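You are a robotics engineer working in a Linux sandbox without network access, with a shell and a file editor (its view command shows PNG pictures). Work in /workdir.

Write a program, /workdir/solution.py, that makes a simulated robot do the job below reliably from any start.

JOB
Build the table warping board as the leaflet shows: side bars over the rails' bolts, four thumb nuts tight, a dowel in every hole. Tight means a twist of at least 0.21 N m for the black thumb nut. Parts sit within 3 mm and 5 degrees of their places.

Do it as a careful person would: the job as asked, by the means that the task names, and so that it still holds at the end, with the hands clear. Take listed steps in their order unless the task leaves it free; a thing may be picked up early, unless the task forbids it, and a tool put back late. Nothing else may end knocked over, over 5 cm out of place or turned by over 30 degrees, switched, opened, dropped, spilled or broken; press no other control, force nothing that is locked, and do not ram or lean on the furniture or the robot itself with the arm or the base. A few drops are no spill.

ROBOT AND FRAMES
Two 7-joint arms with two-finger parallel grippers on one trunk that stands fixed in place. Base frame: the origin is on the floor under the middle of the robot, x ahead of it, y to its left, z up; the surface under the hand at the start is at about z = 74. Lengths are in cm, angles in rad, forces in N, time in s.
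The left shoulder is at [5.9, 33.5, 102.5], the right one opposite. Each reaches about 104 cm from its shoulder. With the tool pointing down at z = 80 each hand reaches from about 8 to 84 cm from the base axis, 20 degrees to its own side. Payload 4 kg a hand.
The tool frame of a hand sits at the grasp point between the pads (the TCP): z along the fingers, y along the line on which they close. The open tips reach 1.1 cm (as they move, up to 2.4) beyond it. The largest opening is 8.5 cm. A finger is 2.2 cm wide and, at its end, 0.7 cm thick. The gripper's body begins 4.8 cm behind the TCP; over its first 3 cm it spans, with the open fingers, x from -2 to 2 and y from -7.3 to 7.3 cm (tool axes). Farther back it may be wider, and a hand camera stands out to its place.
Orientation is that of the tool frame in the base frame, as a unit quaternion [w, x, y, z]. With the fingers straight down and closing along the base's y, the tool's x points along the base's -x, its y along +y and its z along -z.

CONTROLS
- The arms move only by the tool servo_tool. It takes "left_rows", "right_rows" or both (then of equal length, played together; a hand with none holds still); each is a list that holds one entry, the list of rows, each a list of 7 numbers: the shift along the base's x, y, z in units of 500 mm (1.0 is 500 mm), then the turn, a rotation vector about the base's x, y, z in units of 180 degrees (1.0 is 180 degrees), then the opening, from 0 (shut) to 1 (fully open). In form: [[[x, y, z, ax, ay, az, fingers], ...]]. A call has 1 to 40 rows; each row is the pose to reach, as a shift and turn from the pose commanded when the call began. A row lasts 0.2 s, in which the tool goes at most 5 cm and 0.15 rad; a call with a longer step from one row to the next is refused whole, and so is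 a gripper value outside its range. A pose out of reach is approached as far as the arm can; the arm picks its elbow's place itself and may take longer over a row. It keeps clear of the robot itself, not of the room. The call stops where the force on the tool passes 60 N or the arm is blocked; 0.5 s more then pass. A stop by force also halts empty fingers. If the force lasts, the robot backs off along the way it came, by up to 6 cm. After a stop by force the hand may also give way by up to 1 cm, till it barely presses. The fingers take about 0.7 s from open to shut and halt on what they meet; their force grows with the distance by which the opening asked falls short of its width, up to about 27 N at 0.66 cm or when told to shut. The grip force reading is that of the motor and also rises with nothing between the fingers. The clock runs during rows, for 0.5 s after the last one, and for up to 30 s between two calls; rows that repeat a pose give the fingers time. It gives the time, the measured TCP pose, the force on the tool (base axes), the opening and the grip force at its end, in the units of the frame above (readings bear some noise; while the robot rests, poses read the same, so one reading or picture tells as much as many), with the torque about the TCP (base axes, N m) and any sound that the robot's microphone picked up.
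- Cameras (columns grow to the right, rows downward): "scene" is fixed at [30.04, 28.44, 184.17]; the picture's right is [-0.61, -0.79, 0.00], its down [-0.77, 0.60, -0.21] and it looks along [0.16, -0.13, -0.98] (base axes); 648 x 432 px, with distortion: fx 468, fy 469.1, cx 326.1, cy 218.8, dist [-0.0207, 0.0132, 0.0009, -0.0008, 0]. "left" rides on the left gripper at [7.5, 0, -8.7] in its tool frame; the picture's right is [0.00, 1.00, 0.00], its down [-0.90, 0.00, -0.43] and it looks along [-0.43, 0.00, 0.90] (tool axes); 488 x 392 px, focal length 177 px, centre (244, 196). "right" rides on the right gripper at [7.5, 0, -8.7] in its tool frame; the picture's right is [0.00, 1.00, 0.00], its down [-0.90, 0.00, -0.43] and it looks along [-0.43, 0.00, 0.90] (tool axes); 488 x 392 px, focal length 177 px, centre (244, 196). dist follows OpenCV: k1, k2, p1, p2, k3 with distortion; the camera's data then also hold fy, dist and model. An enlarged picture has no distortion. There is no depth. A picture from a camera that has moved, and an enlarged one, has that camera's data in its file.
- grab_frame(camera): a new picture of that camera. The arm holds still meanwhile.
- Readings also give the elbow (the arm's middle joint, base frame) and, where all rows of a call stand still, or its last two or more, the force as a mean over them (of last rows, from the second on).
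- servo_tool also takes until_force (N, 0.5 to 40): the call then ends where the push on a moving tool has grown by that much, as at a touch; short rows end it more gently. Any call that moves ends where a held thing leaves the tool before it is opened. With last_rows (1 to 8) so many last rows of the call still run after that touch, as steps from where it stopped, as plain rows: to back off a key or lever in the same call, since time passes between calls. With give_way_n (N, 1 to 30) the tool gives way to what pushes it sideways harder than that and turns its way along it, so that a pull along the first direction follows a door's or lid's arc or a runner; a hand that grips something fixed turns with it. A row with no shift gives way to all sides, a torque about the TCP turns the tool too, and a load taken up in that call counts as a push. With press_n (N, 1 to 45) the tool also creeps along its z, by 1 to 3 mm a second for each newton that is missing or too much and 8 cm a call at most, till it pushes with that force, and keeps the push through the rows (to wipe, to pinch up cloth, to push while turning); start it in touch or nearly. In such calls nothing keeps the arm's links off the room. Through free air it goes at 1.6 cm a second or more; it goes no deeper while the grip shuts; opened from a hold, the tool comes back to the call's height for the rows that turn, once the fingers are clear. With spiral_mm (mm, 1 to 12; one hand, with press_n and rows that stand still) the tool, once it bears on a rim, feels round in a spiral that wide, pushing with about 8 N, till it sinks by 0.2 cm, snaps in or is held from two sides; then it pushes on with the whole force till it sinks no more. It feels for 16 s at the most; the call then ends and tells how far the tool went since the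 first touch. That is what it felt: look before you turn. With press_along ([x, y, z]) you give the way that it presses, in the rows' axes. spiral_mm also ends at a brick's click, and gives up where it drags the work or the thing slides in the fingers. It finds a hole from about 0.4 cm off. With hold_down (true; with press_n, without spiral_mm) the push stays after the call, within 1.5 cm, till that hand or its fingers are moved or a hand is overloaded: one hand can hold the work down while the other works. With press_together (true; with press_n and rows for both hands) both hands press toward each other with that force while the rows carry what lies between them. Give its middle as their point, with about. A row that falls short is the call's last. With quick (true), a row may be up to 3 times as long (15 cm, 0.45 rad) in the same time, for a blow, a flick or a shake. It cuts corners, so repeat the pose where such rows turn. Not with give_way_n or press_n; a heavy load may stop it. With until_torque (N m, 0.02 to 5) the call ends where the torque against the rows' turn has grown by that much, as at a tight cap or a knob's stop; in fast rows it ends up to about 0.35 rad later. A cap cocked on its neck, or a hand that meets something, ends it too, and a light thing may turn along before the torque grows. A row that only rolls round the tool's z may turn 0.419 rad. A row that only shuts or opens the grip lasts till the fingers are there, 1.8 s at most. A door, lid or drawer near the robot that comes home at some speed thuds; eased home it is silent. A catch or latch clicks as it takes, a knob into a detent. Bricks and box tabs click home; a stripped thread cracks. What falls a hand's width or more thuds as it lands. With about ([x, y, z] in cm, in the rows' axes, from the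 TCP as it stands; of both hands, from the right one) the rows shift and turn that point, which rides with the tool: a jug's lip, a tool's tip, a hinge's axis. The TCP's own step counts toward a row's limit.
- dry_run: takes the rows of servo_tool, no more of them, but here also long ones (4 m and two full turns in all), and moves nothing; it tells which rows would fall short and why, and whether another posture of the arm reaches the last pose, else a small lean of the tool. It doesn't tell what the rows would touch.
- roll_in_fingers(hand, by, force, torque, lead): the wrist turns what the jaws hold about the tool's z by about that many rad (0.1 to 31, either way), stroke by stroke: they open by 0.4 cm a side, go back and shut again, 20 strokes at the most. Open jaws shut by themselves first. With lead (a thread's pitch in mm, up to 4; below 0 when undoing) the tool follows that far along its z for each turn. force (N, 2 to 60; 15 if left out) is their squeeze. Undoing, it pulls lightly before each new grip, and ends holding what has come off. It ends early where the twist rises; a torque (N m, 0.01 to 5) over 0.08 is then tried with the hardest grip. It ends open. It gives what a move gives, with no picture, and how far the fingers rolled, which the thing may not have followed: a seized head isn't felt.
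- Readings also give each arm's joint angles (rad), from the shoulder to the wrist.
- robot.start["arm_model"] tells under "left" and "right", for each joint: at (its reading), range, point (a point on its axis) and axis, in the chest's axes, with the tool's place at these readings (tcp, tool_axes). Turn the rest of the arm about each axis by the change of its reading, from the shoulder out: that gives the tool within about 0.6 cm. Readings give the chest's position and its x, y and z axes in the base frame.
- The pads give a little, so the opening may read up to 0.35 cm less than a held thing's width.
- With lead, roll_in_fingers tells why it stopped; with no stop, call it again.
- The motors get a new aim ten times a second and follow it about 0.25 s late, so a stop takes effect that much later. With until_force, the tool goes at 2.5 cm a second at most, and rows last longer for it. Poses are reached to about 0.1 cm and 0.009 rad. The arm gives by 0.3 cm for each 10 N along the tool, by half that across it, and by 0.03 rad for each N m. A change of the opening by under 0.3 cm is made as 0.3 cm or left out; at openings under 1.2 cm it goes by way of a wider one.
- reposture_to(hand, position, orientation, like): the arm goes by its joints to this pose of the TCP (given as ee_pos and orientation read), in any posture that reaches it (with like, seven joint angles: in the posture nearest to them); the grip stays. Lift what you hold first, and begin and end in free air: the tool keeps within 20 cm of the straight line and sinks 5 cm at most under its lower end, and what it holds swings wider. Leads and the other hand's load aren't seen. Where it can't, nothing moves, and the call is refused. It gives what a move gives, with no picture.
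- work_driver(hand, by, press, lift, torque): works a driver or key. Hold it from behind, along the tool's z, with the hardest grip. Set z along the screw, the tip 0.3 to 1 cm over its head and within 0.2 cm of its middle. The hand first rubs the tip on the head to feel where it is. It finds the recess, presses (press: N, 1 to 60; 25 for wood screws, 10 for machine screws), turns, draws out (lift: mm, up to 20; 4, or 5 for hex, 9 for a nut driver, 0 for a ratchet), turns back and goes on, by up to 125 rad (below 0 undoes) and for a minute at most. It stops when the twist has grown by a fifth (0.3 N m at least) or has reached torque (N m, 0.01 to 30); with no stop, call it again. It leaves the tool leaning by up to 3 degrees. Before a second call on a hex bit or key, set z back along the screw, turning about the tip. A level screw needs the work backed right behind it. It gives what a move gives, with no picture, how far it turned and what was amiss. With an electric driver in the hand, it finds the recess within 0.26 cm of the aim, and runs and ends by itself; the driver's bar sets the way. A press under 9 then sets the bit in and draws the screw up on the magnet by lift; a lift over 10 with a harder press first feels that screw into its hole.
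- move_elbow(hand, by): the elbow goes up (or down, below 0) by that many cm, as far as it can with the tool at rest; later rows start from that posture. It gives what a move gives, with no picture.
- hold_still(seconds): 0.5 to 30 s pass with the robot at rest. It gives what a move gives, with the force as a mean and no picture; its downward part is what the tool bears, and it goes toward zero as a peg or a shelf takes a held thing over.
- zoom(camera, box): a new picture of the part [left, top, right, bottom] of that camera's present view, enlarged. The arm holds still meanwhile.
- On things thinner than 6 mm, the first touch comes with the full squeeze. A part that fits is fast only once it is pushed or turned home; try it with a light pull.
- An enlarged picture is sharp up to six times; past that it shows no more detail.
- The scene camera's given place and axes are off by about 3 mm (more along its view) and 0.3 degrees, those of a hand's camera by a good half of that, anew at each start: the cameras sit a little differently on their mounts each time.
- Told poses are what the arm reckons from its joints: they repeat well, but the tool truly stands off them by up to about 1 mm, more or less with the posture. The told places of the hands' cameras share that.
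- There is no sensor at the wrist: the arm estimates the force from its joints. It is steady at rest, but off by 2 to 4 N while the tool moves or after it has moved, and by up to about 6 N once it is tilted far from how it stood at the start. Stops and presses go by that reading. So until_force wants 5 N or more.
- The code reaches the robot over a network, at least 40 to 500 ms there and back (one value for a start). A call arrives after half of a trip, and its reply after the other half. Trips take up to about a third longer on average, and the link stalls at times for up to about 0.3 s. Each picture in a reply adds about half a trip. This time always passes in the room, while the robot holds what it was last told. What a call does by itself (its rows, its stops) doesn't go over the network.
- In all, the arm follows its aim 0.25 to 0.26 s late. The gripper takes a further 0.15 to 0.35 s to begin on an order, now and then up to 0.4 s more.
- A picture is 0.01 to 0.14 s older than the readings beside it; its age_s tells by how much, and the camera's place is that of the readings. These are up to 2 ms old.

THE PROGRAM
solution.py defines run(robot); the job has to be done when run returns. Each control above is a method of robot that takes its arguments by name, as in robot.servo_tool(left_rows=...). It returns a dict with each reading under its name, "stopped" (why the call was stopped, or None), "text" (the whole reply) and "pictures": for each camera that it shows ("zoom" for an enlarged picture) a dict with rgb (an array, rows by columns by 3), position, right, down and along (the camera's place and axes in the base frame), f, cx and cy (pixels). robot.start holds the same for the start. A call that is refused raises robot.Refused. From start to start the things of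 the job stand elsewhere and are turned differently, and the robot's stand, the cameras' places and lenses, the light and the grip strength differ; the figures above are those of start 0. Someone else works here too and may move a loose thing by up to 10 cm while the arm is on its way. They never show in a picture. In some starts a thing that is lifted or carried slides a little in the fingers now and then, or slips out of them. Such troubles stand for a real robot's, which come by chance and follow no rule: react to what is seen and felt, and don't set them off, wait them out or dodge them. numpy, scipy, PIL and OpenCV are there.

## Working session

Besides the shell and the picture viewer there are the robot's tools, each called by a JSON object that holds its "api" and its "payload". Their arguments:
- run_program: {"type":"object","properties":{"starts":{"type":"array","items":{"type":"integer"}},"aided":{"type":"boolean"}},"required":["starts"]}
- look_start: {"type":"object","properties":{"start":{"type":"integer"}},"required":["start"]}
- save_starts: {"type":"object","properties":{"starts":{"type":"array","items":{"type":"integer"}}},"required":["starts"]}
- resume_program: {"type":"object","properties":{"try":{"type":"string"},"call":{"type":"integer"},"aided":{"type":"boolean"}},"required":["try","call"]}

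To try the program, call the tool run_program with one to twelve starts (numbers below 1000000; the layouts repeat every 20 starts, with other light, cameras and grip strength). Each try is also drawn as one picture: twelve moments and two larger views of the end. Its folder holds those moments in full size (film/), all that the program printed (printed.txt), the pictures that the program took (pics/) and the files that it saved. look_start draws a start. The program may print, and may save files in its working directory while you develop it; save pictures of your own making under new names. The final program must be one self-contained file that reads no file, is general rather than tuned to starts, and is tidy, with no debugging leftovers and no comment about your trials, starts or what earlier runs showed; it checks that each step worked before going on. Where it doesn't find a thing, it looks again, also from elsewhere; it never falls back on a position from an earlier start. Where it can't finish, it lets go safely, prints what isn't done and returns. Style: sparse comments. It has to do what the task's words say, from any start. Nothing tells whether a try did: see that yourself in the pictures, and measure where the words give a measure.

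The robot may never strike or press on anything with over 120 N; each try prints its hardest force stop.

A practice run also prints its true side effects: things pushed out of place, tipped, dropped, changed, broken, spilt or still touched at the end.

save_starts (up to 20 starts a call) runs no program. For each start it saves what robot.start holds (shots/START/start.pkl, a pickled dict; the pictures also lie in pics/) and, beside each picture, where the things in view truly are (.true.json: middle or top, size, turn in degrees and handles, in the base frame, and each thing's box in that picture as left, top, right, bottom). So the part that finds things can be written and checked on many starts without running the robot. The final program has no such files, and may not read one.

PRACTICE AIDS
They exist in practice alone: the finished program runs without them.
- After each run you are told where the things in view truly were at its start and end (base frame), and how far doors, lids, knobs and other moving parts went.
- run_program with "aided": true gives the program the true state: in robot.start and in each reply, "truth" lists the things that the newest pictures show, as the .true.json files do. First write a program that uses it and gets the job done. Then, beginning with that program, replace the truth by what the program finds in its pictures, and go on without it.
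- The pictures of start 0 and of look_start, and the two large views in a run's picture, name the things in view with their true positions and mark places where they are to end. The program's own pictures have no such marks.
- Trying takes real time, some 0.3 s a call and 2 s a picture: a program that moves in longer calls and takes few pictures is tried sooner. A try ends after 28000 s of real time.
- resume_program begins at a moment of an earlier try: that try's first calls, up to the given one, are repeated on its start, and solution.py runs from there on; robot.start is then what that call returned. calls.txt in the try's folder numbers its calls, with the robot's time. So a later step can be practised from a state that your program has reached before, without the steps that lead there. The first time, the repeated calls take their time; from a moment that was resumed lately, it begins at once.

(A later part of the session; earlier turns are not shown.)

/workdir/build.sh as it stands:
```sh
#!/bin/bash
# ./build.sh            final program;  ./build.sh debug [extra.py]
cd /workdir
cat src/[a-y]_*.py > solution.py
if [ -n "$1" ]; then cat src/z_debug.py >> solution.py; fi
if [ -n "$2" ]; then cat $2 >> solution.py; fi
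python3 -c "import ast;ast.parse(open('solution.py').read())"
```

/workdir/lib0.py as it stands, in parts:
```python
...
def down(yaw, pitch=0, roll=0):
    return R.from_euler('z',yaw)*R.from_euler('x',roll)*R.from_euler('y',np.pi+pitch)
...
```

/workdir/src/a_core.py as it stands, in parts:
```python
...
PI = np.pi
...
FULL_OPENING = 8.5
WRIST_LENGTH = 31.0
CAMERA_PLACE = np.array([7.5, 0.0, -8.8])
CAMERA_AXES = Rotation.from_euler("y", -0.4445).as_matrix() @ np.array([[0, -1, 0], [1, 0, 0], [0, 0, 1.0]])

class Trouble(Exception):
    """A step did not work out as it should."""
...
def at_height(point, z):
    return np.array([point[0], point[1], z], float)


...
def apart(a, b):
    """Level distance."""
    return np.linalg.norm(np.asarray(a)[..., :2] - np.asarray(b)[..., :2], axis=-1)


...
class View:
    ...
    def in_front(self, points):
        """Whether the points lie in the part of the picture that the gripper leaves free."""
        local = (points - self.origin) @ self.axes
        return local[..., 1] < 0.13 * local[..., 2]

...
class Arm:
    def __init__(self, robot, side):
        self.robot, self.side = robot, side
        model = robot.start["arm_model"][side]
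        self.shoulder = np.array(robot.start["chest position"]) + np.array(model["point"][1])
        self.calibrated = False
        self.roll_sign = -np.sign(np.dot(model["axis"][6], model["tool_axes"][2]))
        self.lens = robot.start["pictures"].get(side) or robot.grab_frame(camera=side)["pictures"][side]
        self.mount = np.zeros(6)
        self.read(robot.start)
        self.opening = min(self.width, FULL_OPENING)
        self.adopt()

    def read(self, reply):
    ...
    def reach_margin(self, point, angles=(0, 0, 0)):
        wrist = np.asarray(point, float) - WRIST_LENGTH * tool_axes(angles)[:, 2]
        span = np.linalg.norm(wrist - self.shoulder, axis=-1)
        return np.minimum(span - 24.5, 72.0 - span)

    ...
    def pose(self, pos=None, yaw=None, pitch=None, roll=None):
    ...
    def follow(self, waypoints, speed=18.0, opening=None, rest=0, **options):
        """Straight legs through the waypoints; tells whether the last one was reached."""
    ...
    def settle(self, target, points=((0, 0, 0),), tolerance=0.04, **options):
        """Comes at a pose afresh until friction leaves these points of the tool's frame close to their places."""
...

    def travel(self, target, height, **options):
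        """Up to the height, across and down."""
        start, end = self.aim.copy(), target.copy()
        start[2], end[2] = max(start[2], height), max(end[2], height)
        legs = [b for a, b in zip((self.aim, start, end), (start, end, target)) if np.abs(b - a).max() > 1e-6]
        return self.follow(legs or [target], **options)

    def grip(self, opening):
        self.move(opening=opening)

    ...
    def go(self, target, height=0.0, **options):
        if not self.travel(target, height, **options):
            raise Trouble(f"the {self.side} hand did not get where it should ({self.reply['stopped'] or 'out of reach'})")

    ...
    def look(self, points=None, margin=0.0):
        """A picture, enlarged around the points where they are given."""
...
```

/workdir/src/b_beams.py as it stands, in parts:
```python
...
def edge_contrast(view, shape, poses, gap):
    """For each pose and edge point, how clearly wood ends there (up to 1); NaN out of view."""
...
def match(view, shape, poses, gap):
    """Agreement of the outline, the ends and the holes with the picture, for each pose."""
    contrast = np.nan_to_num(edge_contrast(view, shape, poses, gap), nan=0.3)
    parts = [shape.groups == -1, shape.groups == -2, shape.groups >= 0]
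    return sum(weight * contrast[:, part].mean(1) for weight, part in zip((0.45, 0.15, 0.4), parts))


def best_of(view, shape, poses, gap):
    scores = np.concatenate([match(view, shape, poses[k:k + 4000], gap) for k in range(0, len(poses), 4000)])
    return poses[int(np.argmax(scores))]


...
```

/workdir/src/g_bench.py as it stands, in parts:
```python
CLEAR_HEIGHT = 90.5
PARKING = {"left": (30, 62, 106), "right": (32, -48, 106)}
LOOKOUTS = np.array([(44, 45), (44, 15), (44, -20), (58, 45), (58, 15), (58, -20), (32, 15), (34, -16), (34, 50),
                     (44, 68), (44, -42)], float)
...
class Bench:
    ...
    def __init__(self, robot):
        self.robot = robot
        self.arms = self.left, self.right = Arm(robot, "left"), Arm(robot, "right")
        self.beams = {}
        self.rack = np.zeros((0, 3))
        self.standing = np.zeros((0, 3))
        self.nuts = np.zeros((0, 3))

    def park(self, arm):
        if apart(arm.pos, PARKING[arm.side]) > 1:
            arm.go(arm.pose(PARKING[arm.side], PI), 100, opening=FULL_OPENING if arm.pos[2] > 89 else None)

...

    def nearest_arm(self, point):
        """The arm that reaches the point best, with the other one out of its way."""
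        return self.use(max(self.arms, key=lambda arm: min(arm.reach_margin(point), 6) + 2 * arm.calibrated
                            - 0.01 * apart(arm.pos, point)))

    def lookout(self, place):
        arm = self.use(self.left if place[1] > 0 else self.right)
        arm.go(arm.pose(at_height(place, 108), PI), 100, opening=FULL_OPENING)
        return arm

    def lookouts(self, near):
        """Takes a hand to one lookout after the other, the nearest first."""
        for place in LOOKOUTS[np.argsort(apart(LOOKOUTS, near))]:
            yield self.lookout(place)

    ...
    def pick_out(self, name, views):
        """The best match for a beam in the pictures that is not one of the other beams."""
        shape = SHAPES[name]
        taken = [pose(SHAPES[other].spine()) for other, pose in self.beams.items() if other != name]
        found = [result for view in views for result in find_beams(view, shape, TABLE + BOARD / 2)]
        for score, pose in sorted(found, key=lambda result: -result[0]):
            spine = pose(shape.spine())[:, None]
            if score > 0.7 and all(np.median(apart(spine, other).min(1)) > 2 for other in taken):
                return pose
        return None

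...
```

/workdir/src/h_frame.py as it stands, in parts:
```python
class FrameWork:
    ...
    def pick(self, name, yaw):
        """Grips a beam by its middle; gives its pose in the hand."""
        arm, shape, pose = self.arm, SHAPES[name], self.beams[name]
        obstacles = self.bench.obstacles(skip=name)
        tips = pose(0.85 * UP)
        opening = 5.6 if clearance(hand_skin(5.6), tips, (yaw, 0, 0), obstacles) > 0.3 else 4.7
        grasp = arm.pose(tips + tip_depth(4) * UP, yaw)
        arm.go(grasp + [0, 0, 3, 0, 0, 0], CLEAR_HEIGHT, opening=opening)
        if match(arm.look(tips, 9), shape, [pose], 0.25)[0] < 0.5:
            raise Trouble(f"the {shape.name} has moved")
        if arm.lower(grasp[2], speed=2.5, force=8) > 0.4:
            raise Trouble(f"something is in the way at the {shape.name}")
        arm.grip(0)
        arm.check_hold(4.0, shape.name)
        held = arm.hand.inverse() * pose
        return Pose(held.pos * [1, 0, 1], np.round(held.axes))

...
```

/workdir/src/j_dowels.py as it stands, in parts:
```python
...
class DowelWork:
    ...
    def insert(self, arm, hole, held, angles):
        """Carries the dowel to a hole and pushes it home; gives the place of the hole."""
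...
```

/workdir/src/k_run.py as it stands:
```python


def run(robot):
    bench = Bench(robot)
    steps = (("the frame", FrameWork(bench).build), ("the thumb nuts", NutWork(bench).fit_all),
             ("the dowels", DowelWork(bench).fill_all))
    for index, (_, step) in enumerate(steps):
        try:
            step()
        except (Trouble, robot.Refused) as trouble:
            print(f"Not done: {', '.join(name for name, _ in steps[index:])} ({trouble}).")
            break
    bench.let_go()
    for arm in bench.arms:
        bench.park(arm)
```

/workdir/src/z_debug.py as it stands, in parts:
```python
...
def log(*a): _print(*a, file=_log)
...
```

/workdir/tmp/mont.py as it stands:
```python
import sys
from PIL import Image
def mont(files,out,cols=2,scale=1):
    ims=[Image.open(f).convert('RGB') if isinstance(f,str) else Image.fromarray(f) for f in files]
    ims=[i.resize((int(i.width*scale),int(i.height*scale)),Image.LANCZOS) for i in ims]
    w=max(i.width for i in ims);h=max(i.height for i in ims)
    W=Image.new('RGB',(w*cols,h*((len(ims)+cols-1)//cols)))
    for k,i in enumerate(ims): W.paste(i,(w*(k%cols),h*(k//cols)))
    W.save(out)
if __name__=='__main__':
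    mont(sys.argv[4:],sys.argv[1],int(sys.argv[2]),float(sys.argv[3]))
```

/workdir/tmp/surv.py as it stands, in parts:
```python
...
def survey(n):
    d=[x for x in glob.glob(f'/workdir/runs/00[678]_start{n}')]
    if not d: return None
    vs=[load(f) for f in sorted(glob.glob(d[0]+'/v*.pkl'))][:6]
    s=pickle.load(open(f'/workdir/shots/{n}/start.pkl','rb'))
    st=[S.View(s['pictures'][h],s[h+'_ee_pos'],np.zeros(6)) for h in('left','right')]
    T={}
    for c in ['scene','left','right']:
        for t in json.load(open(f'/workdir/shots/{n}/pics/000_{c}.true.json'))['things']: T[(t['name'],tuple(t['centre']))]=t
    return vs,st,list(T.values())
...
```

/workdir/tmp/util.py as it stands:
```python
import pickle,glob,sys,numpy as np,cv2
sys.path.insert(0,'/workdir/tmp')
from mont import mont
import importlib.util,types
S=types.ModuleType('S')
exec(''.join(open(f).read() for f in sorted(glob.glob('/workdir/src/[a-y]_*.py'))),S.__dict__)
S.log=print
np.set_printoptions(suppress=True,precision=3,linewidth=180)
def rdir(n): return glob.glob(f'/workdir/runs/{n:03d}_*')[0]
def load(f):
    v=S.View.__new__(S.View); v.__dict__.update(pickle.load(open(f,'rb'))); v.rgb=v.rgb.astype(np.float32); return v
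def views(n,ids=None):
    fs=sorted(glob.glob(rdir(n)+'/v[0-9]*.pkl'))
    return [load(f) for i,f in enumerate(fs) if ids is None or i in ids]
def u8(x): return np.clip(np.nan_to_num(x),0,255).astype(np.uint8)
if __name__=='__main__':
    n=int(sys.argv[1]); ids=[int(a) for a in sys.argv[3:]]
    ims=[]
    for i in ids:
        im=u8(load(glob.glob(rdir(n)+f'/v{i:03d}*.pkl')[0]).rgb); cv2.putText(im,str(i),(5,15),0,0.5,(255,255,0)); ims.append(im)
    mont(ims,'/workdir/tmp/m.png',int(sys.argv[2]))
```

```bash
cd /workdir; for s in 0 5 7 19; do echo "== $s"; grep -v '^  ' runs/023_start$s/log.txt | cut -c1-190 | grep -v "^located\|^nut?"| tail -32; done; grep -B4 -A2 "other arm" runs/023_start0/log.txt | cut -c1-250 | head -20
```

```text
== 0
rack 12 [[49.7, -19.8], [49.7, -15.4], [54.1, -15.5], [54.0, -10.9], [54.3, -19.9], [49.6, -10.9], [58.6, -10.9], [58.6, -15.5], [58.6, -19.9], [58.6, -24.2], [50.1, -24.1], [54.3, -24.4]]
calib 28 [-0.02 -0.02 -0.02 -0.    0.    0.    0.04  0.    0.02 -0.  ] 0.029584967394683012
site [59.34 15.58 73.94] -90.15557228448453 0.6
held 0.9615384615384616 [0.14 0.03 0.  ] 0.0038140524337494687
settled 3 0.042
down -0.03365706011121289
frame True [59.32, 15.55, 73.94] -90.18 ('foot', [-0.02, -23.95], 0.04)
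held 0.9736842105263158 [0.09 0.03 0.03] 0.007856791023626238
settled 0 0.047
down 0.025860943817431814
frame True [59.31, 15.56, 74.06] -90.17 ('foot', [-0.04, -23.93], 0.13) ('right', [16.0, -11.98], -0.07)
held 0.9736842105263158 [0.06 0.03 0.05] 0.006353939153163951
settled 1 0.051
down -0.11858063425583792
frame True [59.28, 15.52, 73.97] -90.01 ('foot', [-0.1, -23.96], 0.11) ('right', [15.99, -11.99], -0.22) ('left', [-16.01, -12.03], -0.22)
STATE 97
TROUBLE the camera could not be checked against a side bar
TROUBLE the left hand did not get where it should (out of reach)
TROUBLE the right hand did not get where it should (out of reach)
>> Not done: the thumb nuts, the dowels (the right hand did not get where it should (out of reach)).
== 5
rack 12 [[39.9, -5.7], [39.8, -10.1], [44.2, -5.7], [39.8, -14.5], [44.2, -10.0], [48.6, -5.5], [44.2, -14.5], [48.6, -10.1], [44.1, -19.0], [48.6, -14.5], [39.8, -19.0], [48.7, -19.0]]
calib 28 [ 0.1  -0.06  0.14  0.    0.    0.    0.06 -0.14 -0.15  0.  ] 0.013669272579439673
site [53.5 21.  74. ] -93.43774677078494 1.5
held 0.9285714285714286 [ 0.02  0.07 -0.03] 0.008828621507623254
settled 4 0.062
down 0.04021160345926661
held 0.9615384615384616 [ 0.04  0.07 -0.02] 0.0021278076425180256
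settled 3 0.037
down -0.028436133300448307
frame True [53.52, 21.0, 74.09] -93.4 ('foot', [-0.08, -23.98], -0.12)
held 0.9605263157894737 [ 0.05 -0.08 -0.  ] 0.006137466855415445
settled 1 0.051
down 1.140884550045908
spiral -0.10911544995408917
frame True [53.47, 21.1, 74.16] -93.18 ('foot', [-0.18, -23.94], -0.04) ('right', [15.85, -11.97], -0.41)
frame True [53.48, 21.12, 74.18] -93.19 ('foot', [-0.08, -23.92], -0.21) ('right', [15.89, -11.96], -0.01)
frame True [53.44, 21.11, 74.15] -93.19 ('foot', [0.0, -23.96], -0.16) ('right', [15.93, -12.0], 0.26)
held 0.9736842105263158 [-0.01 -0.07 -0.02] 0.008453667932118802
settled 1 0.019
down 0.5588504585847829
spiral -0.1611495414152131
frame True [53.45, 21.21, 74.11] -92.88 ('foot', [-0.12, -23.96], -0.38) ('right', [16.01, -12.05], -0.1) ('left', [-16.0, -11.89], -0.28)
STATE 140
TROUBLE the camera could not be checked against a side bar
TROUBLE the left hand did not get where it should (stopped in row 4 (right hand): the force on the tool passed its limit at 70 N (the readings are from after the stop) (hand on the other arm
TROUBLE the left hand did not get where it should (stopped in row 4 (right hand): the force on the tool passed its limit at 61 N (the readings are from after the stop) (hand on the other arm
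>> Not done: the thumb nuts, the dowels (the left hand did not get where it should (stopped in row 4 (right hand): the force on the tool passed its limit at 61 N (the readings are from after
== 7
rack 13 [[44.7, -24.5], [44.7, -20.1], [45.0, -15.8], [49.3, -15.8], [49.2, -20.1], [49.2, -24.5], [53.6, -15.5], [53.6, -20.1], [53.6, -24.7], [44.6, -29.2], [49.1, -29.2], [53.6, -29.2], [
calib 28 [ 0.05  0.08  0.31 -0.    0.    0.    0.12  0.03 -0.28 -0.  ] 0.017890008061734464
site [52. 11. 74.] -89.99999999999999 1.5901699437494745
held 0.9285714285714286 [ 0.04  0.01 -0.  ] 0.0016677742818364605
settled 0 0.034
down 0.03307150666333031
held 0.9615384615384616 [ 0.09  0.   -0.25] 0.009887217916125146
settled 1 0.041
down -0.006264102902579782
frame True [52.09, 11.06, 74.06] -90.12 ('foot', [0.04, -23.96], -0.05)
held 0.9736842105263158 [ 0.11  0.   -0.2 ] 0.004778604986259211
settled 2 0.02
down -0.04977450822214563
frame True [52.05, 11.08, 74.09] -90.14 ('foot', [0.03, -23.94], -0.11) ('right', [15.99, -12.0], 0.09)
held 0.9736842105263158 [-0.06 -0.01 -0.03] 0.002284711206596793
settled 5 0.077
down -0.07057051395738084
frame True [52.05, 11.09, 74.09] -90.15 ('foot', [-0.03, -23.95], 0.04) ('right', [16.02, -11.99], 0.08) ('left', [-16.05, -11.93], -0.1)
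STATE 121
TROUBLE the camera could not be checked against a side bar
TROUBLE the left hand did not get where it should (stopped in row 2 (left hand): the arm was blocked (hand on the other arm); the commanded pose is now the measured one)
TROUBLE the camera could not be checked against a side bar
>> Not done: the thumb nuts, the dowels (the camera could not be checked against a side bar).
== 19
rack 12 [[39.6, -14.8], [44.2, -5.9], [39.6, -5.8], [39.6, -10.4], [44.2, -10.4], [44.2, -14.9], [39.8, -19.4], [48.8, -5.8], [48.8, -14.9], [44.3, -19.4], [48.8, -10.4], [48.8, -19.4]]
calib 28 [-0.07 -0.09 -0.13 -0.    0.    0.    0.03  0.05  0.16 -0.  ] 0.02621859433635325
site [54.5 21.  74. ] -89.99999999999999 1.5485335479754028
held 0.819672131147541 [-0.01 -0.04 -0.04] 0.0021185433444967823
settled 1 0.011
down -0.027200165580782698
TROUBLE the foot rail has moved
TROUBLE the foot rail has moved
TROUBLE the foot rail has moved
TROUBLE the foot rail has moved
>> Not done: the frame, the thumb nuts, the dowels (the foot rail has moved).
  [200] l [42.76 17.16 95.96] [113.5  -0.2  -0. ] F [ 0.  -1.2 -0.4] M [-0.12, 0.03, 0.08] w 8.52 j7 0.693 
  [202] l [47.32  1.1  92.36] [89.4 -0.3  0.2] F [ 1.2  1.1 -0.7] M [-0.14, 0.14, -0.21] w 8.52 j7 0.784 
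  view 33
located right [47.27, -0.462, 73.954] -0.3 0.002
  [206] r [ 43.38 -10.47 101.44] [211.2  -0.1   0.1] F [ 0.6 -2.2  0.6] M [0.42, 0.18, -0.11] w 8.52 j7 -0.127  right hand out of reach, approached as far as the arm can: row 12 (row 12: the arm would meet the other arm; short by 2.6 cm and 0.035 rad
  [207] r [ 43.38 -10.51 101.45] [211.1  -0.1   0.1] F [ 0.4 -2.4  0.5] M [0.44, 0.15, -0.12] w 8.52 j7 -0.127  right hand out of reach, approached as far as the arm can: row 1 (row 1: the arm would meet the other arm; short by 3.5 cm and 0.07 rad)
  [209] r [43.43 -5.27 92.72] [214.3  23.5  -3. ] F [ 15.  -16.2  31.1] M [2.14, 0.46, -0.78] w 8.52 j7 -0.386 
  [211] r [44.89 -3.67 92.18] [244.8  22.9  -3.7] F [-0.4  1.7 -1.6] M [0.02, 0.08, -0.1] w 8.52 j7 0.288 stopped in row 7 (left hand): the force on the tool passed its limit at 72 N (the readings are from after the stop) (hand on the other arm); the
  [212] r [44.65 -3.52 92.76] [248.2  14.1   4.3] F [ 10.9 -17.1   5.3] M [2.38, 0.96, -0.81] w 8.52 j7 0.14  right hand out of reach, approached as far as the arm can: row 4 (row 4: the arm would meet the other arm; short by 0.4 cm and 0.052 rad) st
  [214] r [44.57 -3.56 92.83] [246.7  13.9   3.8] F [  9.2 -15.4   5. ] M [2.13, 0.88, -0.71] w 8.52 j7 0.12  right hand out of reach, approached as far as the arm can: row 1 (row 1: the arm would meet the other arm; short by 0.1 cm and 0.052 rad) st
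  [215] r [44.58 -3.57 92.82] [246.7  13.8   3.7] F [  9.2 -15.2   4.6] M [2.12, 0.91, -0.75] w 8.52 j7 0.12  right hand out of reach, approached as far as the arm can: row 1 (row 1: the arm would meet the other arm; short by 0.3 cm and 0.122 rad) st
TROUBLE the camera could not be checked against a side bar
  [220] l [31.27 52.34 99.33] [161.5   0.5   4.8] F [-0.9  0.8  0.2] M [-0.23, -0.12, 0.04] w 8.52 j7 1.094  stops so far: 1, the hardest at 72 N
```

View /workdir/runs/023_start0/film.png

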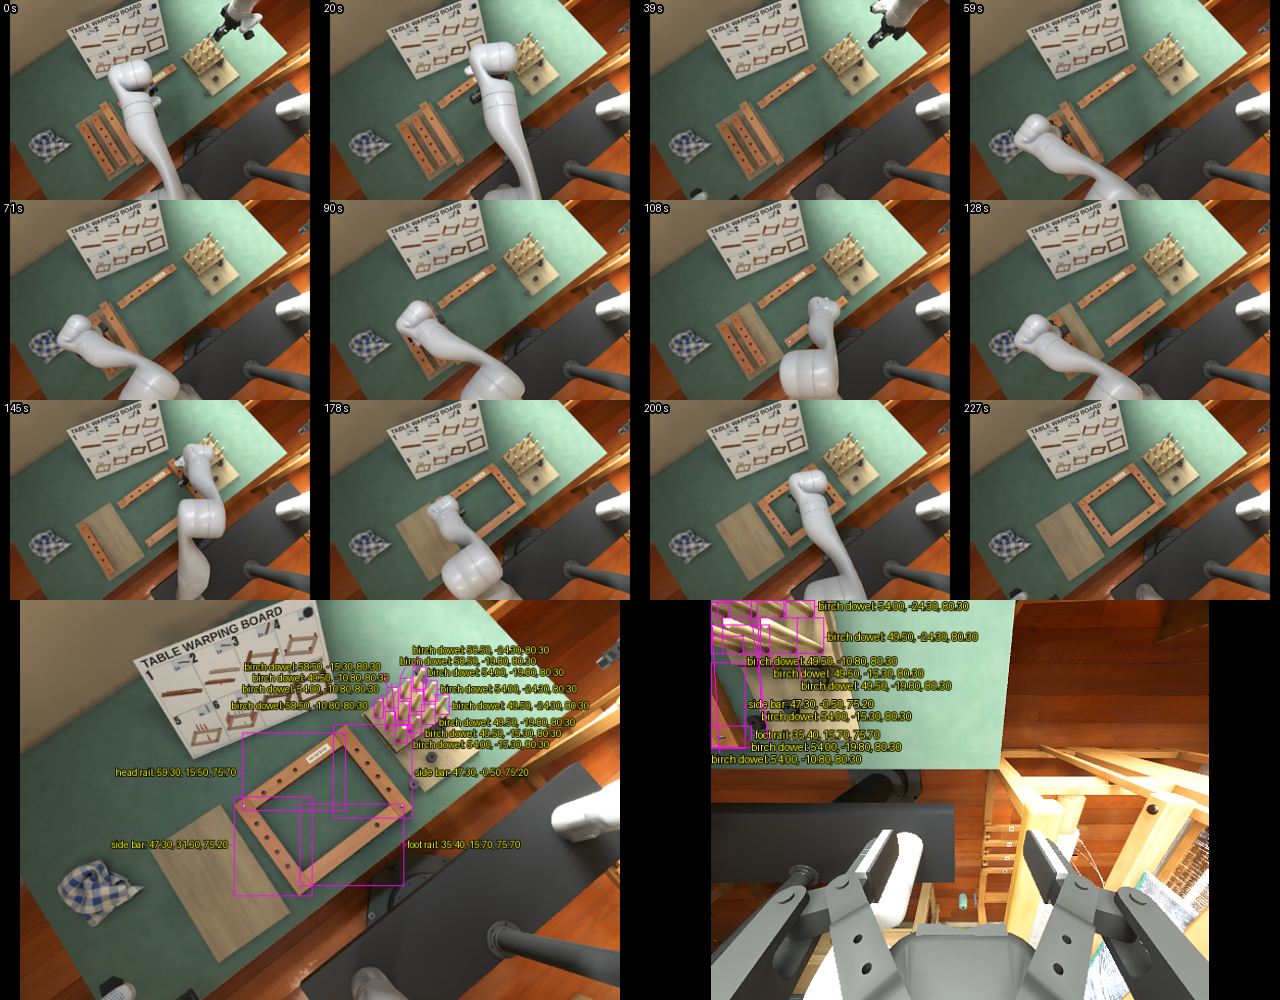

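```bash
cd /workdir && python3 - <<'E'
import sys; sys.path.insert(0,'tmp')
from util import *
import json
ims=[]
for n in range(0,20):
    s=pickle.load(open(f'shots/{n}/start.pkl','rb'))
    p=s['pictures']['scene']; im=p['rgb'].copy()
    A=np.stack([p['right'],p['down'],p['along']],1)
    for y in (-40,-50,-60,-70):
      for z,c in ((74,(255,0,0)),(106,(0,0,255))):
        P=np.array([[20,y,z],[60,y,z]]); l=(P-p['position'])@A; q=(l[:,:2]/l[:,2:]*p['f']+[p['cx'],p['cy']]).astype(int)
        cv2.line(im,tuple(q[0]),tuple(q[1]),c,1)
    cv2.putText(im,str(n),(340,20),0,0.6,(255,255,0),2)
    ims.append(np.ascontiguousarray(im[:300,330:]))
mont(ims,'tmp/m.png',5)
E
grep -B6 -m1 "TROUBLE" runs/023_start19/log.txt | cut -c1-200
```

```text
located head [54.665, 20.977, 73.988] -90.0 0.001
  [127] l [46.42 44.66 92.97] [268.5  -0.2  -0.2] F [-0.7  2.8  1.3] M [-0.27, -0.03, -0.04] w 4.96 j7 -1.175 
  view 25
located foot [46.497, 46.121, 74.603] 178.19 0.002
  [132] l [46.49 46.14 80.64] [178.1  -0.2  -0.2] F [-1.3  1.9  3. ] M [-0.09, -0.05, 0.28] w 5.58 j7 0.195 
  view 26
TROUBLE the foot rail has moved
```

View /workdir/tmp/m.png

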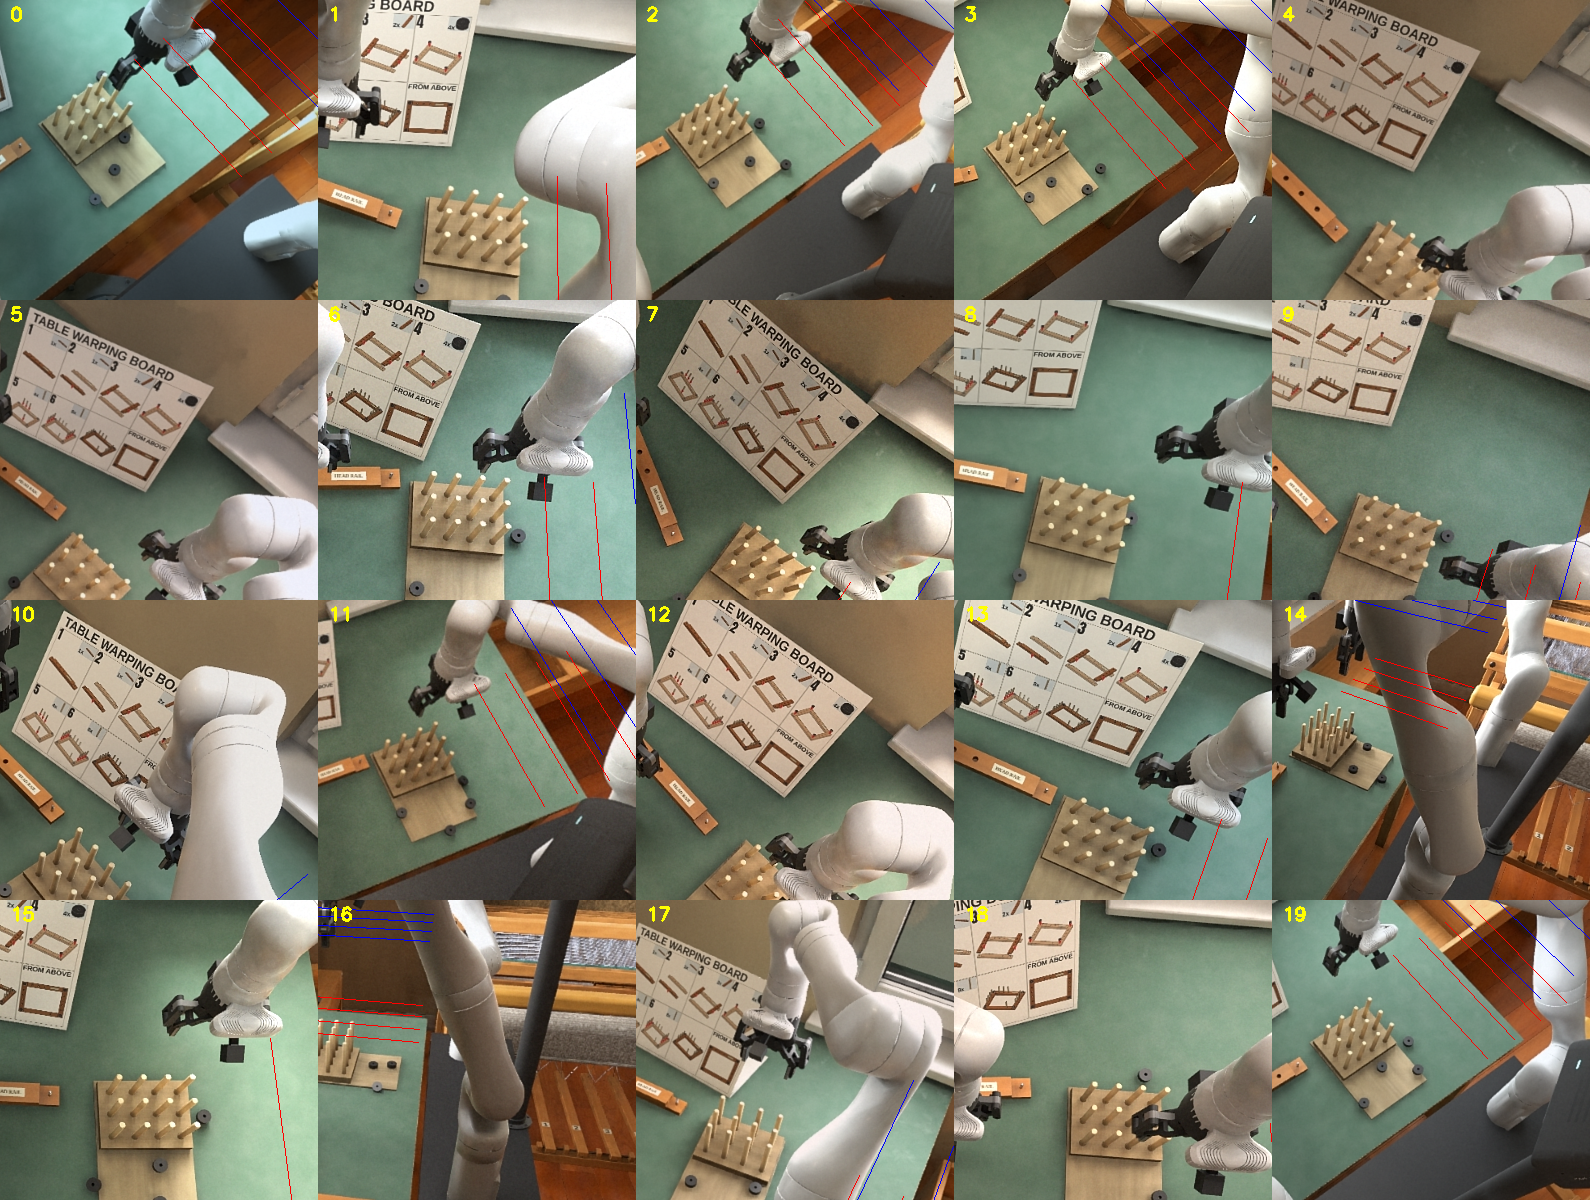

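```bash
cd /workdir && python3 - <<'E'
import re
p='src/a_core.py'; s=open(p).read()
s=s.replace('''WRIST_LENGTH = 31.0
''','''WRIST_LENGTH = 31.0
PARKING = {"left": (30, 62, 108), "right": (34, -45, 108)}
''')
s=s.replace('''        self.calibrated = False
''','''        self.partner, self.calibrated = None, False
''')
old=s[s.index("    def travel("):s.index("    def grip(")]
s=s.replace(old,'''    def route(self, target, height):
        """Up to the height, across and down."""
        start, end = self.aim.copy(), target.copy()
        start[2], end[2] = max(start[2], height), max(end[2], height)
        return [b for a, b in zip((self.aim, start, end), (start, end, target)) if np.abs(b - a).max() > 1e-6] or [target]

    def park(self):
        place = PARKING[self.side]
        if np.linalg.norm(self.pos - place) > 3 and not self.follow(self.route(self.pose(place, PI), 100)):
            raise Trouble(f"the {self.side} arm cannot get out of the way")

    def travel(self, target, height, **options):
        """Only one arm works at a time."""
        self.partner.park()
        return self.follow(self.route(target, height), **options)

''')
open(p,'w').write(s)

p='src/g_bench.py'; s=open(p).read()
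s=s.replace('''PARKING = {"left": (30, 62, 106), "right": (32, -48, 106)}
''','')
old=s[s.index("    def park(self, arm):"):s.index("    def lookouts(")]
s=s.replace(old,'''    def nearest_arm(self, point):
        return max(self.arms, key=lambda arm: min(arm.reach_margin(point), 6) + 2 * arm.calibrated
                   - 0.01 * apart(arm.pos, point))

    def lookout(self, place):
        arm = self.left if place[1] > 0 else self.right
        arm.go(arm.pose(at_height(place, 108), PI), 100, opening=FULL_OPENING)
        return arm

''')
s=s.replace('''        self.beams = {}
''','''        self.left.partner, self.right.partner = self.right, self.left
        self.beams = {}
''')
open(p,'w').write(s)
for f in ('g_bench','h_frame','i_nuts','j_dowels'):
    p=f'src/{f}.py'; s=open(p).read()
    s=re.sub(r'(?:self\.bench|bench|self)\.use\(([\w.]+)\)',r'\1',s)
    s=s.replace('''        if match(arm.look(tips, 9), shape, [pose], 0.25)[0] < 0.5:''','''        if not shows(arm.look(tips, 9), shape, pose):''')
    open(p,'w').write(s)
p='src/b_beams.py'; s=open(p).read()
s=s.replace('''def best_of(''','''def shows(view, shape, pose):
    """Whether the part of a beam that should be in the picture is there."""
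    contrast = edge_contrast(view, shape, [pose], 0.25)[0][view.in_front(pose(shape.points))]
    log("shows", np.nanmean(contrast).round(2))
    return np.nanmean(contrast) > 0.5


def best_of(''')
open(p,'w').write(s)
p='src/k_run.py'; s=open(p).read()
s=s.replace("bench.park(arm)","arm.park()")
open(p,'w').write(s)
E
grep -n "use(" src/*.py; ./build.sh d
```

```text
(no output)
```

{"api": "run_program", "payload": {"starts": [0,5,7,19], "aided": true}}

```text
start 0: the program ran to its end; ended at 1190 s after 402 calls; force stops 0; side effects: none; picture: runs/024_start0/film.png
truly, at the start (base frame, cm): head rail middle [59.4, 15.5, 75.7], turned -90.0 degrees; foot rail middle [48.0, 40.4, 76.3], turned -3.0 degrees; side bar middle [48.4, 47.4, 75.8], turned -93.0 degrees; side bar middle [48.7, 54.4, 75.8], turned -93.0 degrees; birch dowel middle [49.5, -10.8, 80.3], turned -90.0 degrees; birch dowel middle [49.5, -15.3, 80.3], turned -90.0 degrees; birch dowel middle [49.5, -19.8, 80.3], turned -90.0 degrees; birch dowel middle [49.5, -24.3, 80.3], turned -90.0 degrees; birch dowel middle [54.0, -10.8, 80.3], turned -90.0 degrees; birch dowel middle [54.0, -15.3, 80.3], turned -90.0 degrees; birch dowel middle [54.0, -19.8, 80.3], turned -90.0 degrees; birch dowel middle [54.0, -24.3, 80.3], turned -90.0 degrees; birch dowel middle [58.5, -10.8, 80.3], turned -90.0 degrees; birch dowel middle [58.5, -15.3, 80.3], turned -90.0 degrees; birch dowel middle [58.5, -19.8, 80.3], turned -90.0 degrees; birch dowel middle [58.5, -24.3, 80.3], turned -90.0 degrees
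truly, at the end (base frame, cm): head rail middle [59.2, 15.6, 75.7], turned -90.0 degrees; foot rail middle [35.3, 15.5, 75.7], turned -90.0 degrees; side bar middle [47.2, -0.4, 75.2], turned -90.0 degrees; side bar middle [47.3, 31.6, 75.2], turned -90.0 degrees; birch dowel middle [49.5, -10.8, 80.3], turned -90.0 degrees; birch dowel middle [49.5, -15.3, 80.3], turned -90.0 degrees; birch dowel middle [49.5, -19.8, 80.3], turned -90.0 degrees; birch dowel middle [49.5, -24.3, 80.3], turned -90.0 degrees; birch dowel middle [54.0, -10.8, 80.3], turned -90.0 degrees; birch dowel middle [54.0, -15.3, 80.3], turned -90.0 degrees; birch dowel middle [54.0, -19.8, 80.3], turned -90.0 degrees; birch dowel middle [54.0, -24.3, 80.3], turned -90.0 degrees; birch dowel middle [58.5, -10.8, 80.3], turned -90.0 degrees; birch dowel middle [58.5, -15.3, 80.3], turned -90.0 degrees; birch dowel middle [58.5, -19.8, 80.3], turned -90.0 degrees; birch dowel middle [58.0, -24.1, 80.3], turned -88.0 degrees
Not done: the thumb nuts, the dowels (something is in the way at the thumb nut).

start 5: the program ran to its end; ended at 1804 s after 685 calls; force stops 0; side effects: none; picture: runs/024_start5/film.png
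truly, at the start (base frame, cm): head rail middle [50.3, 19.8, 75.7], turned -83.0 degrees; foot rail middle [42.4, 48.9, 76.3], turned -4.0 degrees; side bar middle [42.9, 55.9, 75.8], turned -94.0 degrees; side bar middle [43.3, 62.9, 75.8], turned -94.0 degrees; birch dowel middle [39.5, -5.7, 80.3], turned -90.0 degrees; birch dowel middle [39.5, -10.2, 80.3], turned -90.0 degrees; birch dowel middle [39.5, -14.7, 80.3], turned -90.0 degrees; birch dowel middle [39.5, -19.2, 80.3], turned -90.0 degrees; birch dowel middle [44.0, -5.7, 80.3], turned -90.0 degrees; birch dowel middle [44.0, -10.2, 80.3], turned -90.0 degrees; birch dowel middle [44.0, -14.7, 80.3], turned -90.0 degrees; birch dowel middle [44.0, -19.2, 80.3], turned -90.0 degrees; birch dowel middle [48.5, -5.7, 80.3], turned -90.0 degrees; birch dowel middle [48.5, -10.2, 80.3], turned -90.0 degrees; birch dowel middle [48.5, -14.7, 80.3], turned -90.0 degrees; birch dowel middle [48.5, -19.2, 80.3], turned -90.0 degrees
truly, at the end (base frame, cm): head rail middle [53.5, 21.0, 75.7], turned -95.0 degrees; foot rail middle [29.7, 23.2, 75.7], turned -96.0 degrees; side bar middle [43.1, 38.0, 75.2], turned -95.0 degrees; side bar middle [40.1, 6.3, 75.2], turned -95.0 degrees; birch dowel middle [42.2, 6.0, 80.1], turned -81.0 degrees; birch dowel middle [40.9, 38.2, 80.1], turned -30.0 degrees; birch dowel middle [53.5, 21.0, 80.1], turned -50.0 degrees; birch dowel middle [54.4, 31.0, 80.1], turned -36.0 degrees; birch dowel middle [37.9, 6.4, 80.1], turned -75.0 degrees; birch dowel middle [36.5, 38.6, 80.1], turned -32.0 degrees; birch dowel middle [49.7, 37.5, 80.1], turned -34.0 degrees; birch dowel middle [54.0, 26.0, 80.1], turned -45.0 degrees; birch dowel middle [33.5, 6.8, 80.1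], turned -67.0 degrees; birch dowel middle [46.6, 5.6, 80.1], turned -76.0 degrees; birch dowel middle [45.3, 37.8, 80.1], turned -35.0 degrees; birch dowel middle [28.9, 15.2, 80.1], turned -44.0 degrees

start 7: the program ran to its end; ended at 413 s after 214 calls; force stops 0; side effects: none; picture: runs/024_start7/film.png
truly, at the start (base frame, cm): head rail middle [52.0, 11.7, 75.7], turned -121.0 degrees; foot rail middle [45.2, 35.9, 76.3], turned -3.0 degrees; side bar middle [45.6, 42.9, 75.8], turned -93.0 degrees; side bar middle [45.2, 52.8, 75.8], turned 95.0 degrees; birch dowel middle [44.5, -15.8, 80.3], turned -90.0 degrees; birch dowel middle [44.5, -20.3, 80.3], turned -90.0 degrees; birch dowel middle [44.5, -24.8, 80.3], turned -90.0 degrees; birch dowel middle [44.5, -29.3, 80.3], turned -90.0 degrees; birch dowel middle [49.0, -15.8, 80.3], turned -90.0 degrees; birch dowel middle [49.0, -20.3, 80.3], turned -90.0 degrees; birch dowel middle [49.0, -24.8, 80.3], turned -90.0 degrees; birch dowel middle [49.0, -29.3, 80.3], turned -90.0 degrees; birch dowel middle [53.5, -15.8, 80.3], turned -90.0 degrees; birch dowel middle [53.5, -20.3, 80.3], turned -90.0 degrees; birch dowel middle [53.5, -24.8, 80.3], turned -90.0 degrees; birch dowel middle [53.5, -29.3, 80.3], turned -90.0 degrees
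truly, at the end (base frame, cm): head rail middle [51.6, 11.0, 75.7], turned -90.0 degrees; foot rail middle [27.5, 11.0, 75.7], turned -90.0 degrees; side bar middle [45.6, 42.9, 75.8], turned -93.0 degrees; side bar middle [36.0, 58.5, 76.0], turned 81.0 degrees; birch dowel middle [44.5, -15.8, 80.3], turned -90.0 degrees; birch dowel middle [44.5, -20.3, 80.3], turned -90.0 degrees; birch dowel middle [44.5, -24.8, 80.3], turned -90.0 degrees; birch dowel middle [44.5, -29.3, 80.3], turned -90.0 degrees; birch dowel middle [49.0, -15.8, 80.3], turned -90.0 degrees; birch dowel middle [49.0, -20.3, 80.3], turned -90.0 degrees; birch dowel middle [49.0, -24.8, 80.3], turned -90.0 degrees; birch dowel middle [49.0, -29.3, 80.3], turned -90.0 degrees; birch dowel middle [53.5, -15.8, 80.3], turned -90.0 degrees; birch dowel middle [53.5, -20.3, 80.3], turned -90.0 degrees; birch dowel middle [53.5, -24.8, 80.3], turned -90.0 degrees; birch dowel middle [53.5, -29.3, 80.3], turned -90.0 degrees
Not done: the frame, the thumb nuts, the dowels (the side bar is nowhere to be seen).

start 19: the program crashed; ended at 1964 s after 964 calls; force stops 0; side effects: none; picture: runs/024_start19/film.png
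truly, at the start (base frame, cm): head rail middle [48.2, 20.1, 75.7], turned 88.0 degrees; foot rail middle [46.4, 46.1, 76.3], turned 178.0 degrees; side bar middle [45.4, 53.9, 75.8], turned -90.0 degrees; side bar middle [40.0, 63.4, 75.8], turned 87.0 degrees; birch dowel middle [39.5, -5.7, 80.3], turned -90.0 degrees; birch dowel middle [39.5, -10.2, 80.3], turned -90.0 degrees; birch dowel middle [39.5, -14.7, 80.3], turned -90.0 degrees; birch dowel middle [39.5, -19.2, 80.3], turned -90.0 degrees; birch dowel middle [44.0, -5.7, 80.3], turned -90.0 degrees; birch dowel middle [44.0, -10.2, 80.3], turned -90.0 degrees; birch dowel middle [44.0, -14.7, 80.3], turned -90.0 degrees; birch dowel middle [44.0, -19.2, 80.3], turned -90.0 degrees; birch dowel middle [48.5, -5.7, 80.3], turned -90.0 degrees; birch dowel middle [48.5, -10.2, 80.3], turned -90.0 degrees; birch dowel middle [48.5, -14.7, 80.3], turned -90.0 degrees; birch dowel middle [48.5, -19.2, 80.3], turned -90.0 degrees
truly, at the end (base frame, cm): head rail middle [54.4, 20.8, 75.7], turned -91.0 degrees; foot rail middle [30.4, 21.2, 75.7], turned -91.0 degrees; side bar middle [42.1, 5.1, 75.2], turned -91.0 degrees; side bar middle [42.7, 37.0, 75.2], turned 89.0 degrees; birch dowel middle [39.5, -5.7, 80.3], turned -90.0 degrees; birch dowel middle [39.5, -10.2, 80.3], turned -90.0 degrees; birch dowel middle [39.5, -14.7, 80.3], turned -90.0 degrees; birch dowel middle [39.5, -19.2, 80.3], turned -90.0 degrees; birch dowel middle [44.0, -5.7, 80.3], turned -90.0 degrees; birch dowel middle [44.0, -10.2, 80.3], turned -90.0 degrees; birch dowel middle [44.0, -14.7, 80.3], turned -90.0 degrees; birch dowel middle [44.0, -19.2, 80.3], turned -90.0 degrees; birch dowel middle [48.5, -5.7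, 80.3], turned -90.0 degrees; birch dowel middle [48.5, -10.2, 80.3], turned -90.0 degrees; birch dowel middle [48.5, -14.7, 80.3], turned -90.0 degrees; birch dowel middle [48.5, -19.2, 80.3], turned -90.0 degrees
Not done: the thumb nuts, the dowels (the left hand did not get where it should (out of reach)).
Traceback (most recent call last):
  File "solution.py", line 1586, in run
    arm.park()
    ~~~~~~~~^^
  File "solution.py", line 268, in park
    raise Trouble(f"the {self.side} arm cannot get out of the way")
<run_path>.Trouble: the left arm cannot get out of the way
```

```bash
cd /workdir
W=150 ./lg 024_start5 | sed -n '/^STATE/,$p' | grep -v "^rack\|^settled\|^rolled 5.1\|^located" | sed 's/np.float64//g' | head -120
```

```text
STATE 151
calib 28 [-0.13  0.2  -0.07  0.   -0.   -0.    0.04 -0.05 -0.09 -0.  ] 0.017037634554886653
STATE 174
frame True [53.49, 20.94, 74.05] -93.2 ('foot', [-0.07, -23.94], -0.09) ('right', [15.95, -11.93], -0.02) ('left', [-15.92, -12.03], -0.15)
nut 1 [32.36 -1.74 74.8 ] 0.67 1.0
nut 2 [32.42 -1.82 75.6 ] 0.44 0.98 1.0
plan left 0.6 4.2 [32.44 -1.28 76.74] [129.79  19.54  16.29] [148.56   0.     0.  ]
nut 3 [ 0.01  0.03 -0.02] 0.8125
in hand [-0.13 -0.05  0.04] 0.002 0.58 1.0
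refit [ 0.06 -0.04 -0.  ] 8
nut down -0.5710507282134983
nut 1 [52.59  4.95 77.76] 0.75 1.0
nut 2 [52.66  4.92 78.5 ] 0.237 0.75 1.0
on bolt [ 0.03 -0.07  2.05]
rolled 2.13 37.8 1 [-0.02 -0.09 -0.59]
rolled 0.02 37.8 2 [ 0.04  0.07 -0.57]
nut 1 [52.59  4.98 77.27] 0.75 1.0
nut 2 [52.61  4.96 77.71] 0.037 0.75 1.0
tight [-0.02 -0.03  1.26]
frame True [53.59, 20.92, 74.08] -93.92 ('foot', [-0.23, -23.94], -0.41) ('right', [15.86, -12.02], 0.09) ('left', [-16.01, -11.9], -0.59)
nut 1 [52.56  4.97 77.24] 0.79 1.0
nut 2 [52.58  4.95 77.7 ] 0.06 0.77 1.0
on bolt [ 0.09 -0.12  1.22]
rolled 0.19 0.2 1 [-0.04 -0.04  0.05]
rolled 0.02 0.2 2 [-0.01 -0.02  0.02]
frame True [53.77, 21.12, 74.08] -94.24 ('foot', [-0.11, -24.02], -0.03) ('right', [15.86, -12.03], 0.0) ('left', [-15.93, -12.0], -0.17)
STATE 246
frame True [53.78, 21.09, 74.1] -94.24 ('foot', [-0.13, -24.01], -0.06) ('right', [15.85, -12.03], -0.03) ('left', [-15.93, -11.99], -0.19)
nut 1 [31.92 -9.98 76.09] 1.0 1.0
nut 2 [31.94 -9.99 76.12] 0.029 1.0 1.0
plan left 1.12 4.2 [31.94 -9.99 77.38] [120.84   0.     0.  ] [130.61   0.     0.  ]
nut 3 [ 0.04 -0.02 -0.02] 0.9583333333333334
in hand [ 0.04 -0.06 -0.06] 0.021 0.71 1.0
refit [ 0.05 -0.02 -0.07] 51
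nut down -0.5621794245881006
nut 1 [28.58  7.07 77.81] 0.94 1.0
nut 2 [28.61  7.03 78.37] 0.166 0.96 1.0
on bolt [-0.03 -0.03  1.87]
rolled 2.16 37.8 1 [-0.07 -0.01 -0.62]
rolled 0.02 37.9 2 [-0.05  0.09 -0.59]
nut 1 [28.43  7.16 77.28] 0.9 1.0
nut 2 [28.48  7.13 77.72] 0.117 0.9 1.0
tight [-0.16  0.07  1.22]
STATE 294
frame True [53.74, 21.1, 74.09] -94.55 ('foot', [-0.09, -23.87], -0.42) ('right', [15.86, -12.02], -0.08) ('left', [-15.93, -11.89], -0.21)
nut 1 [ 25.55 -23.03  75.35] 1.0 1.0
nut 2 [ 25.57 -23.06  75.57] 0.138 0.98 1.0
plan left 0.55 4.2 [ 25.58 -23.24  76.82] [35.64 -4.5   6.51] [184.02   0.     0.  ]
nut 3 [ 0.   -0.   -0.07] 1.0
in hand [ 0.12 -0.04 -0.15] 0.031 0.79 1.0
refit [0.01 0.1  0.  ] 20
nut down -0.30707466024542496
nut 1 [55.24 37.04 79.02] 0.0 0.92
TROUBLE the thumb nut is not on its bolt
STATE 316
frame True [53.67, 21.07, 74.07] -94.47 ('foot', [-0.1, -23.88], -0.46) ('right', [15.87, -12.03], -0.04) ('left', [-15.93, -11.89], -0.26)
nut 1 [ 41.7  -23.33  75.35] 1.0 1.0
nut 2 [ 41.7  -23.33  75.34] 0.012 1.0 1.0
plan left -0.36 4.2 [ 41.7  -23.33  76.6 ] [92.87  0.    0.  ] [183.98   0.     0.  ]
nut 3 [ 0.05 -0.04  0.06] 1.0
in hand [ 0.08 -0.04 -0.04] 0.034 0.71 1.0
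refit [0.11 0.14 0.  ] 20
nut down -0.2609740011457745
nut 1 [54.98 37.08 77.93] 1.0 1.0
nut 2 [55.02 37.07 78.35] 0.074 1.0 1.0
on bolt [0.05 0.13 1.87]
rolled 2.63 38.3 1 [ 0.04 -0.02 -0.61]
rolled 0.02 38.3 2 [-0.05  0.02 -0.61]
nut 1 [54.96 37.1  77.38] 1.0 1.0
nut 2 [54.98 37.09 77.62] 0.035 1.0 1.0
tight [0.01 0.15 1.15]
STATE 369
frame True [53.65, 21.12, 74.07] -94.42 ('foot', [-0.07, -23.89], -0.38) ('right', [15.87, -12.02], 0.01) ('left', [-15.94, -11.91], 0.02)
nut? [52.88  4.63 75.8 ] 1.4285017
nut? [49.48  8.23 75.8 ] 0.87421596
nut? [27.93  6.67 75.8 ] 2.021129
nut? [31.73  9.87 75.8 ] 0.92253506
nut 1 [49.33  8.76 75.56] 0.21 0.0
nut 1 [31.32  9.7  75.88] 0.08 0.04
nut? [52.27  4.78 75.8 ] 2.2448044
nut? [55.05 38.01 75.8 ] 2.3292885
nut? [32.29  9.76 75.8 ] 0.9901382
nut? [51.86  4.6  75.8 ] 2.3105602
nut? [49.46  8.2  75.8 ] 0.86869216
nut? [53.06 15.8  75.8 ] 0.85922265
nut 1 [52.84 15.85 76.22] 0.25 0.12
nut? [55.05 36.79 75.8 ] 2.443666
nut? [59.65 42.59 75.8 ] 1.9167643
nut 1 [59.69 42.57 75.41] 1.0 1.0
nut 2 [59.7  42.56 75.47] 0.024 1.0 1.0
plan left 0.59 4.2 [59.7  42.56 76.73] [160.25   0.     0.  ] [192.06   0.     0.  ]
nut 3 [ 0.01  0.01 -0.03] 1.0
in hand [ 0.03 -0.06 -0.07] 0.015 0.73 1.0
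refit [ 0.09  0.15 -0.03] 20
nut down -0.5770120452909765
nut 1 [31.15 38.99 77.95] 1.0 1.0
nut 2 [31.21 39.01 78.38] 0.059 1.0 0.96
on bolt [0.12 0.12 1.91]
rolled 2.16 37.8 1 [ 0.07  0.1  -0.61]
rolled 0.02 37.9 2 [-0.02 -0.04 -0.54]
nut 1 [31.22 39.19 77.39] 1.0 1.0
nut 2 [31.25 39.18 77.74] 0.077 1.0 1.0
tight [0.17 0.28 1.27]
frame True [53.52, 21.0, 74.08] -95.07 ('foot', [-0.08, -23.89], -0.4) ('right', [15.87, -12.02], 0.0) ('left', [-15.95, -11.91], -0.0)
STATE 476
DOWEL ('head', 0) left [ 39.8  -19.09  85.8 ] [122.75   0.  ] 176.9627427463665
in rack [-0.18 -0.21 -0.2 ] 0.525 [-0.22 -0.14 -0.01] 0.026 0.97 0.94
in hand [ 0.01 -0.02  0.03] [-0.06 -0.05 11.03] [1.   0.85 1.  ]
hole [0.07 0.06 0.  ] 1.0
dowel down -0.0047831916971461386
pushed -0.034783191697147275
stands [0.06 0.01 0.06] 0.034 0.9 1.0
STATE 493
DOWEL ('head', 1) left [ 44.12 -19.09  85.8 ] [125.96   0.  ] 171.062166874815
in rack [-0.01 -0.15 -0.2 ] 0.575 [-0.07 -0.08 -0.03] 0.052 0.98 0.9
in hand [-0.   -0.03  0.02] [-0.06 -0.1  11.02] [1.   0.87 1.  ]
hole [0.04 0.03 0.  ] 1.0
dowel down -0.04856308706385737
pushed -0.03856308706385225
stands [0.05 0.03 0.07] 0.037 0.91 1.0
```

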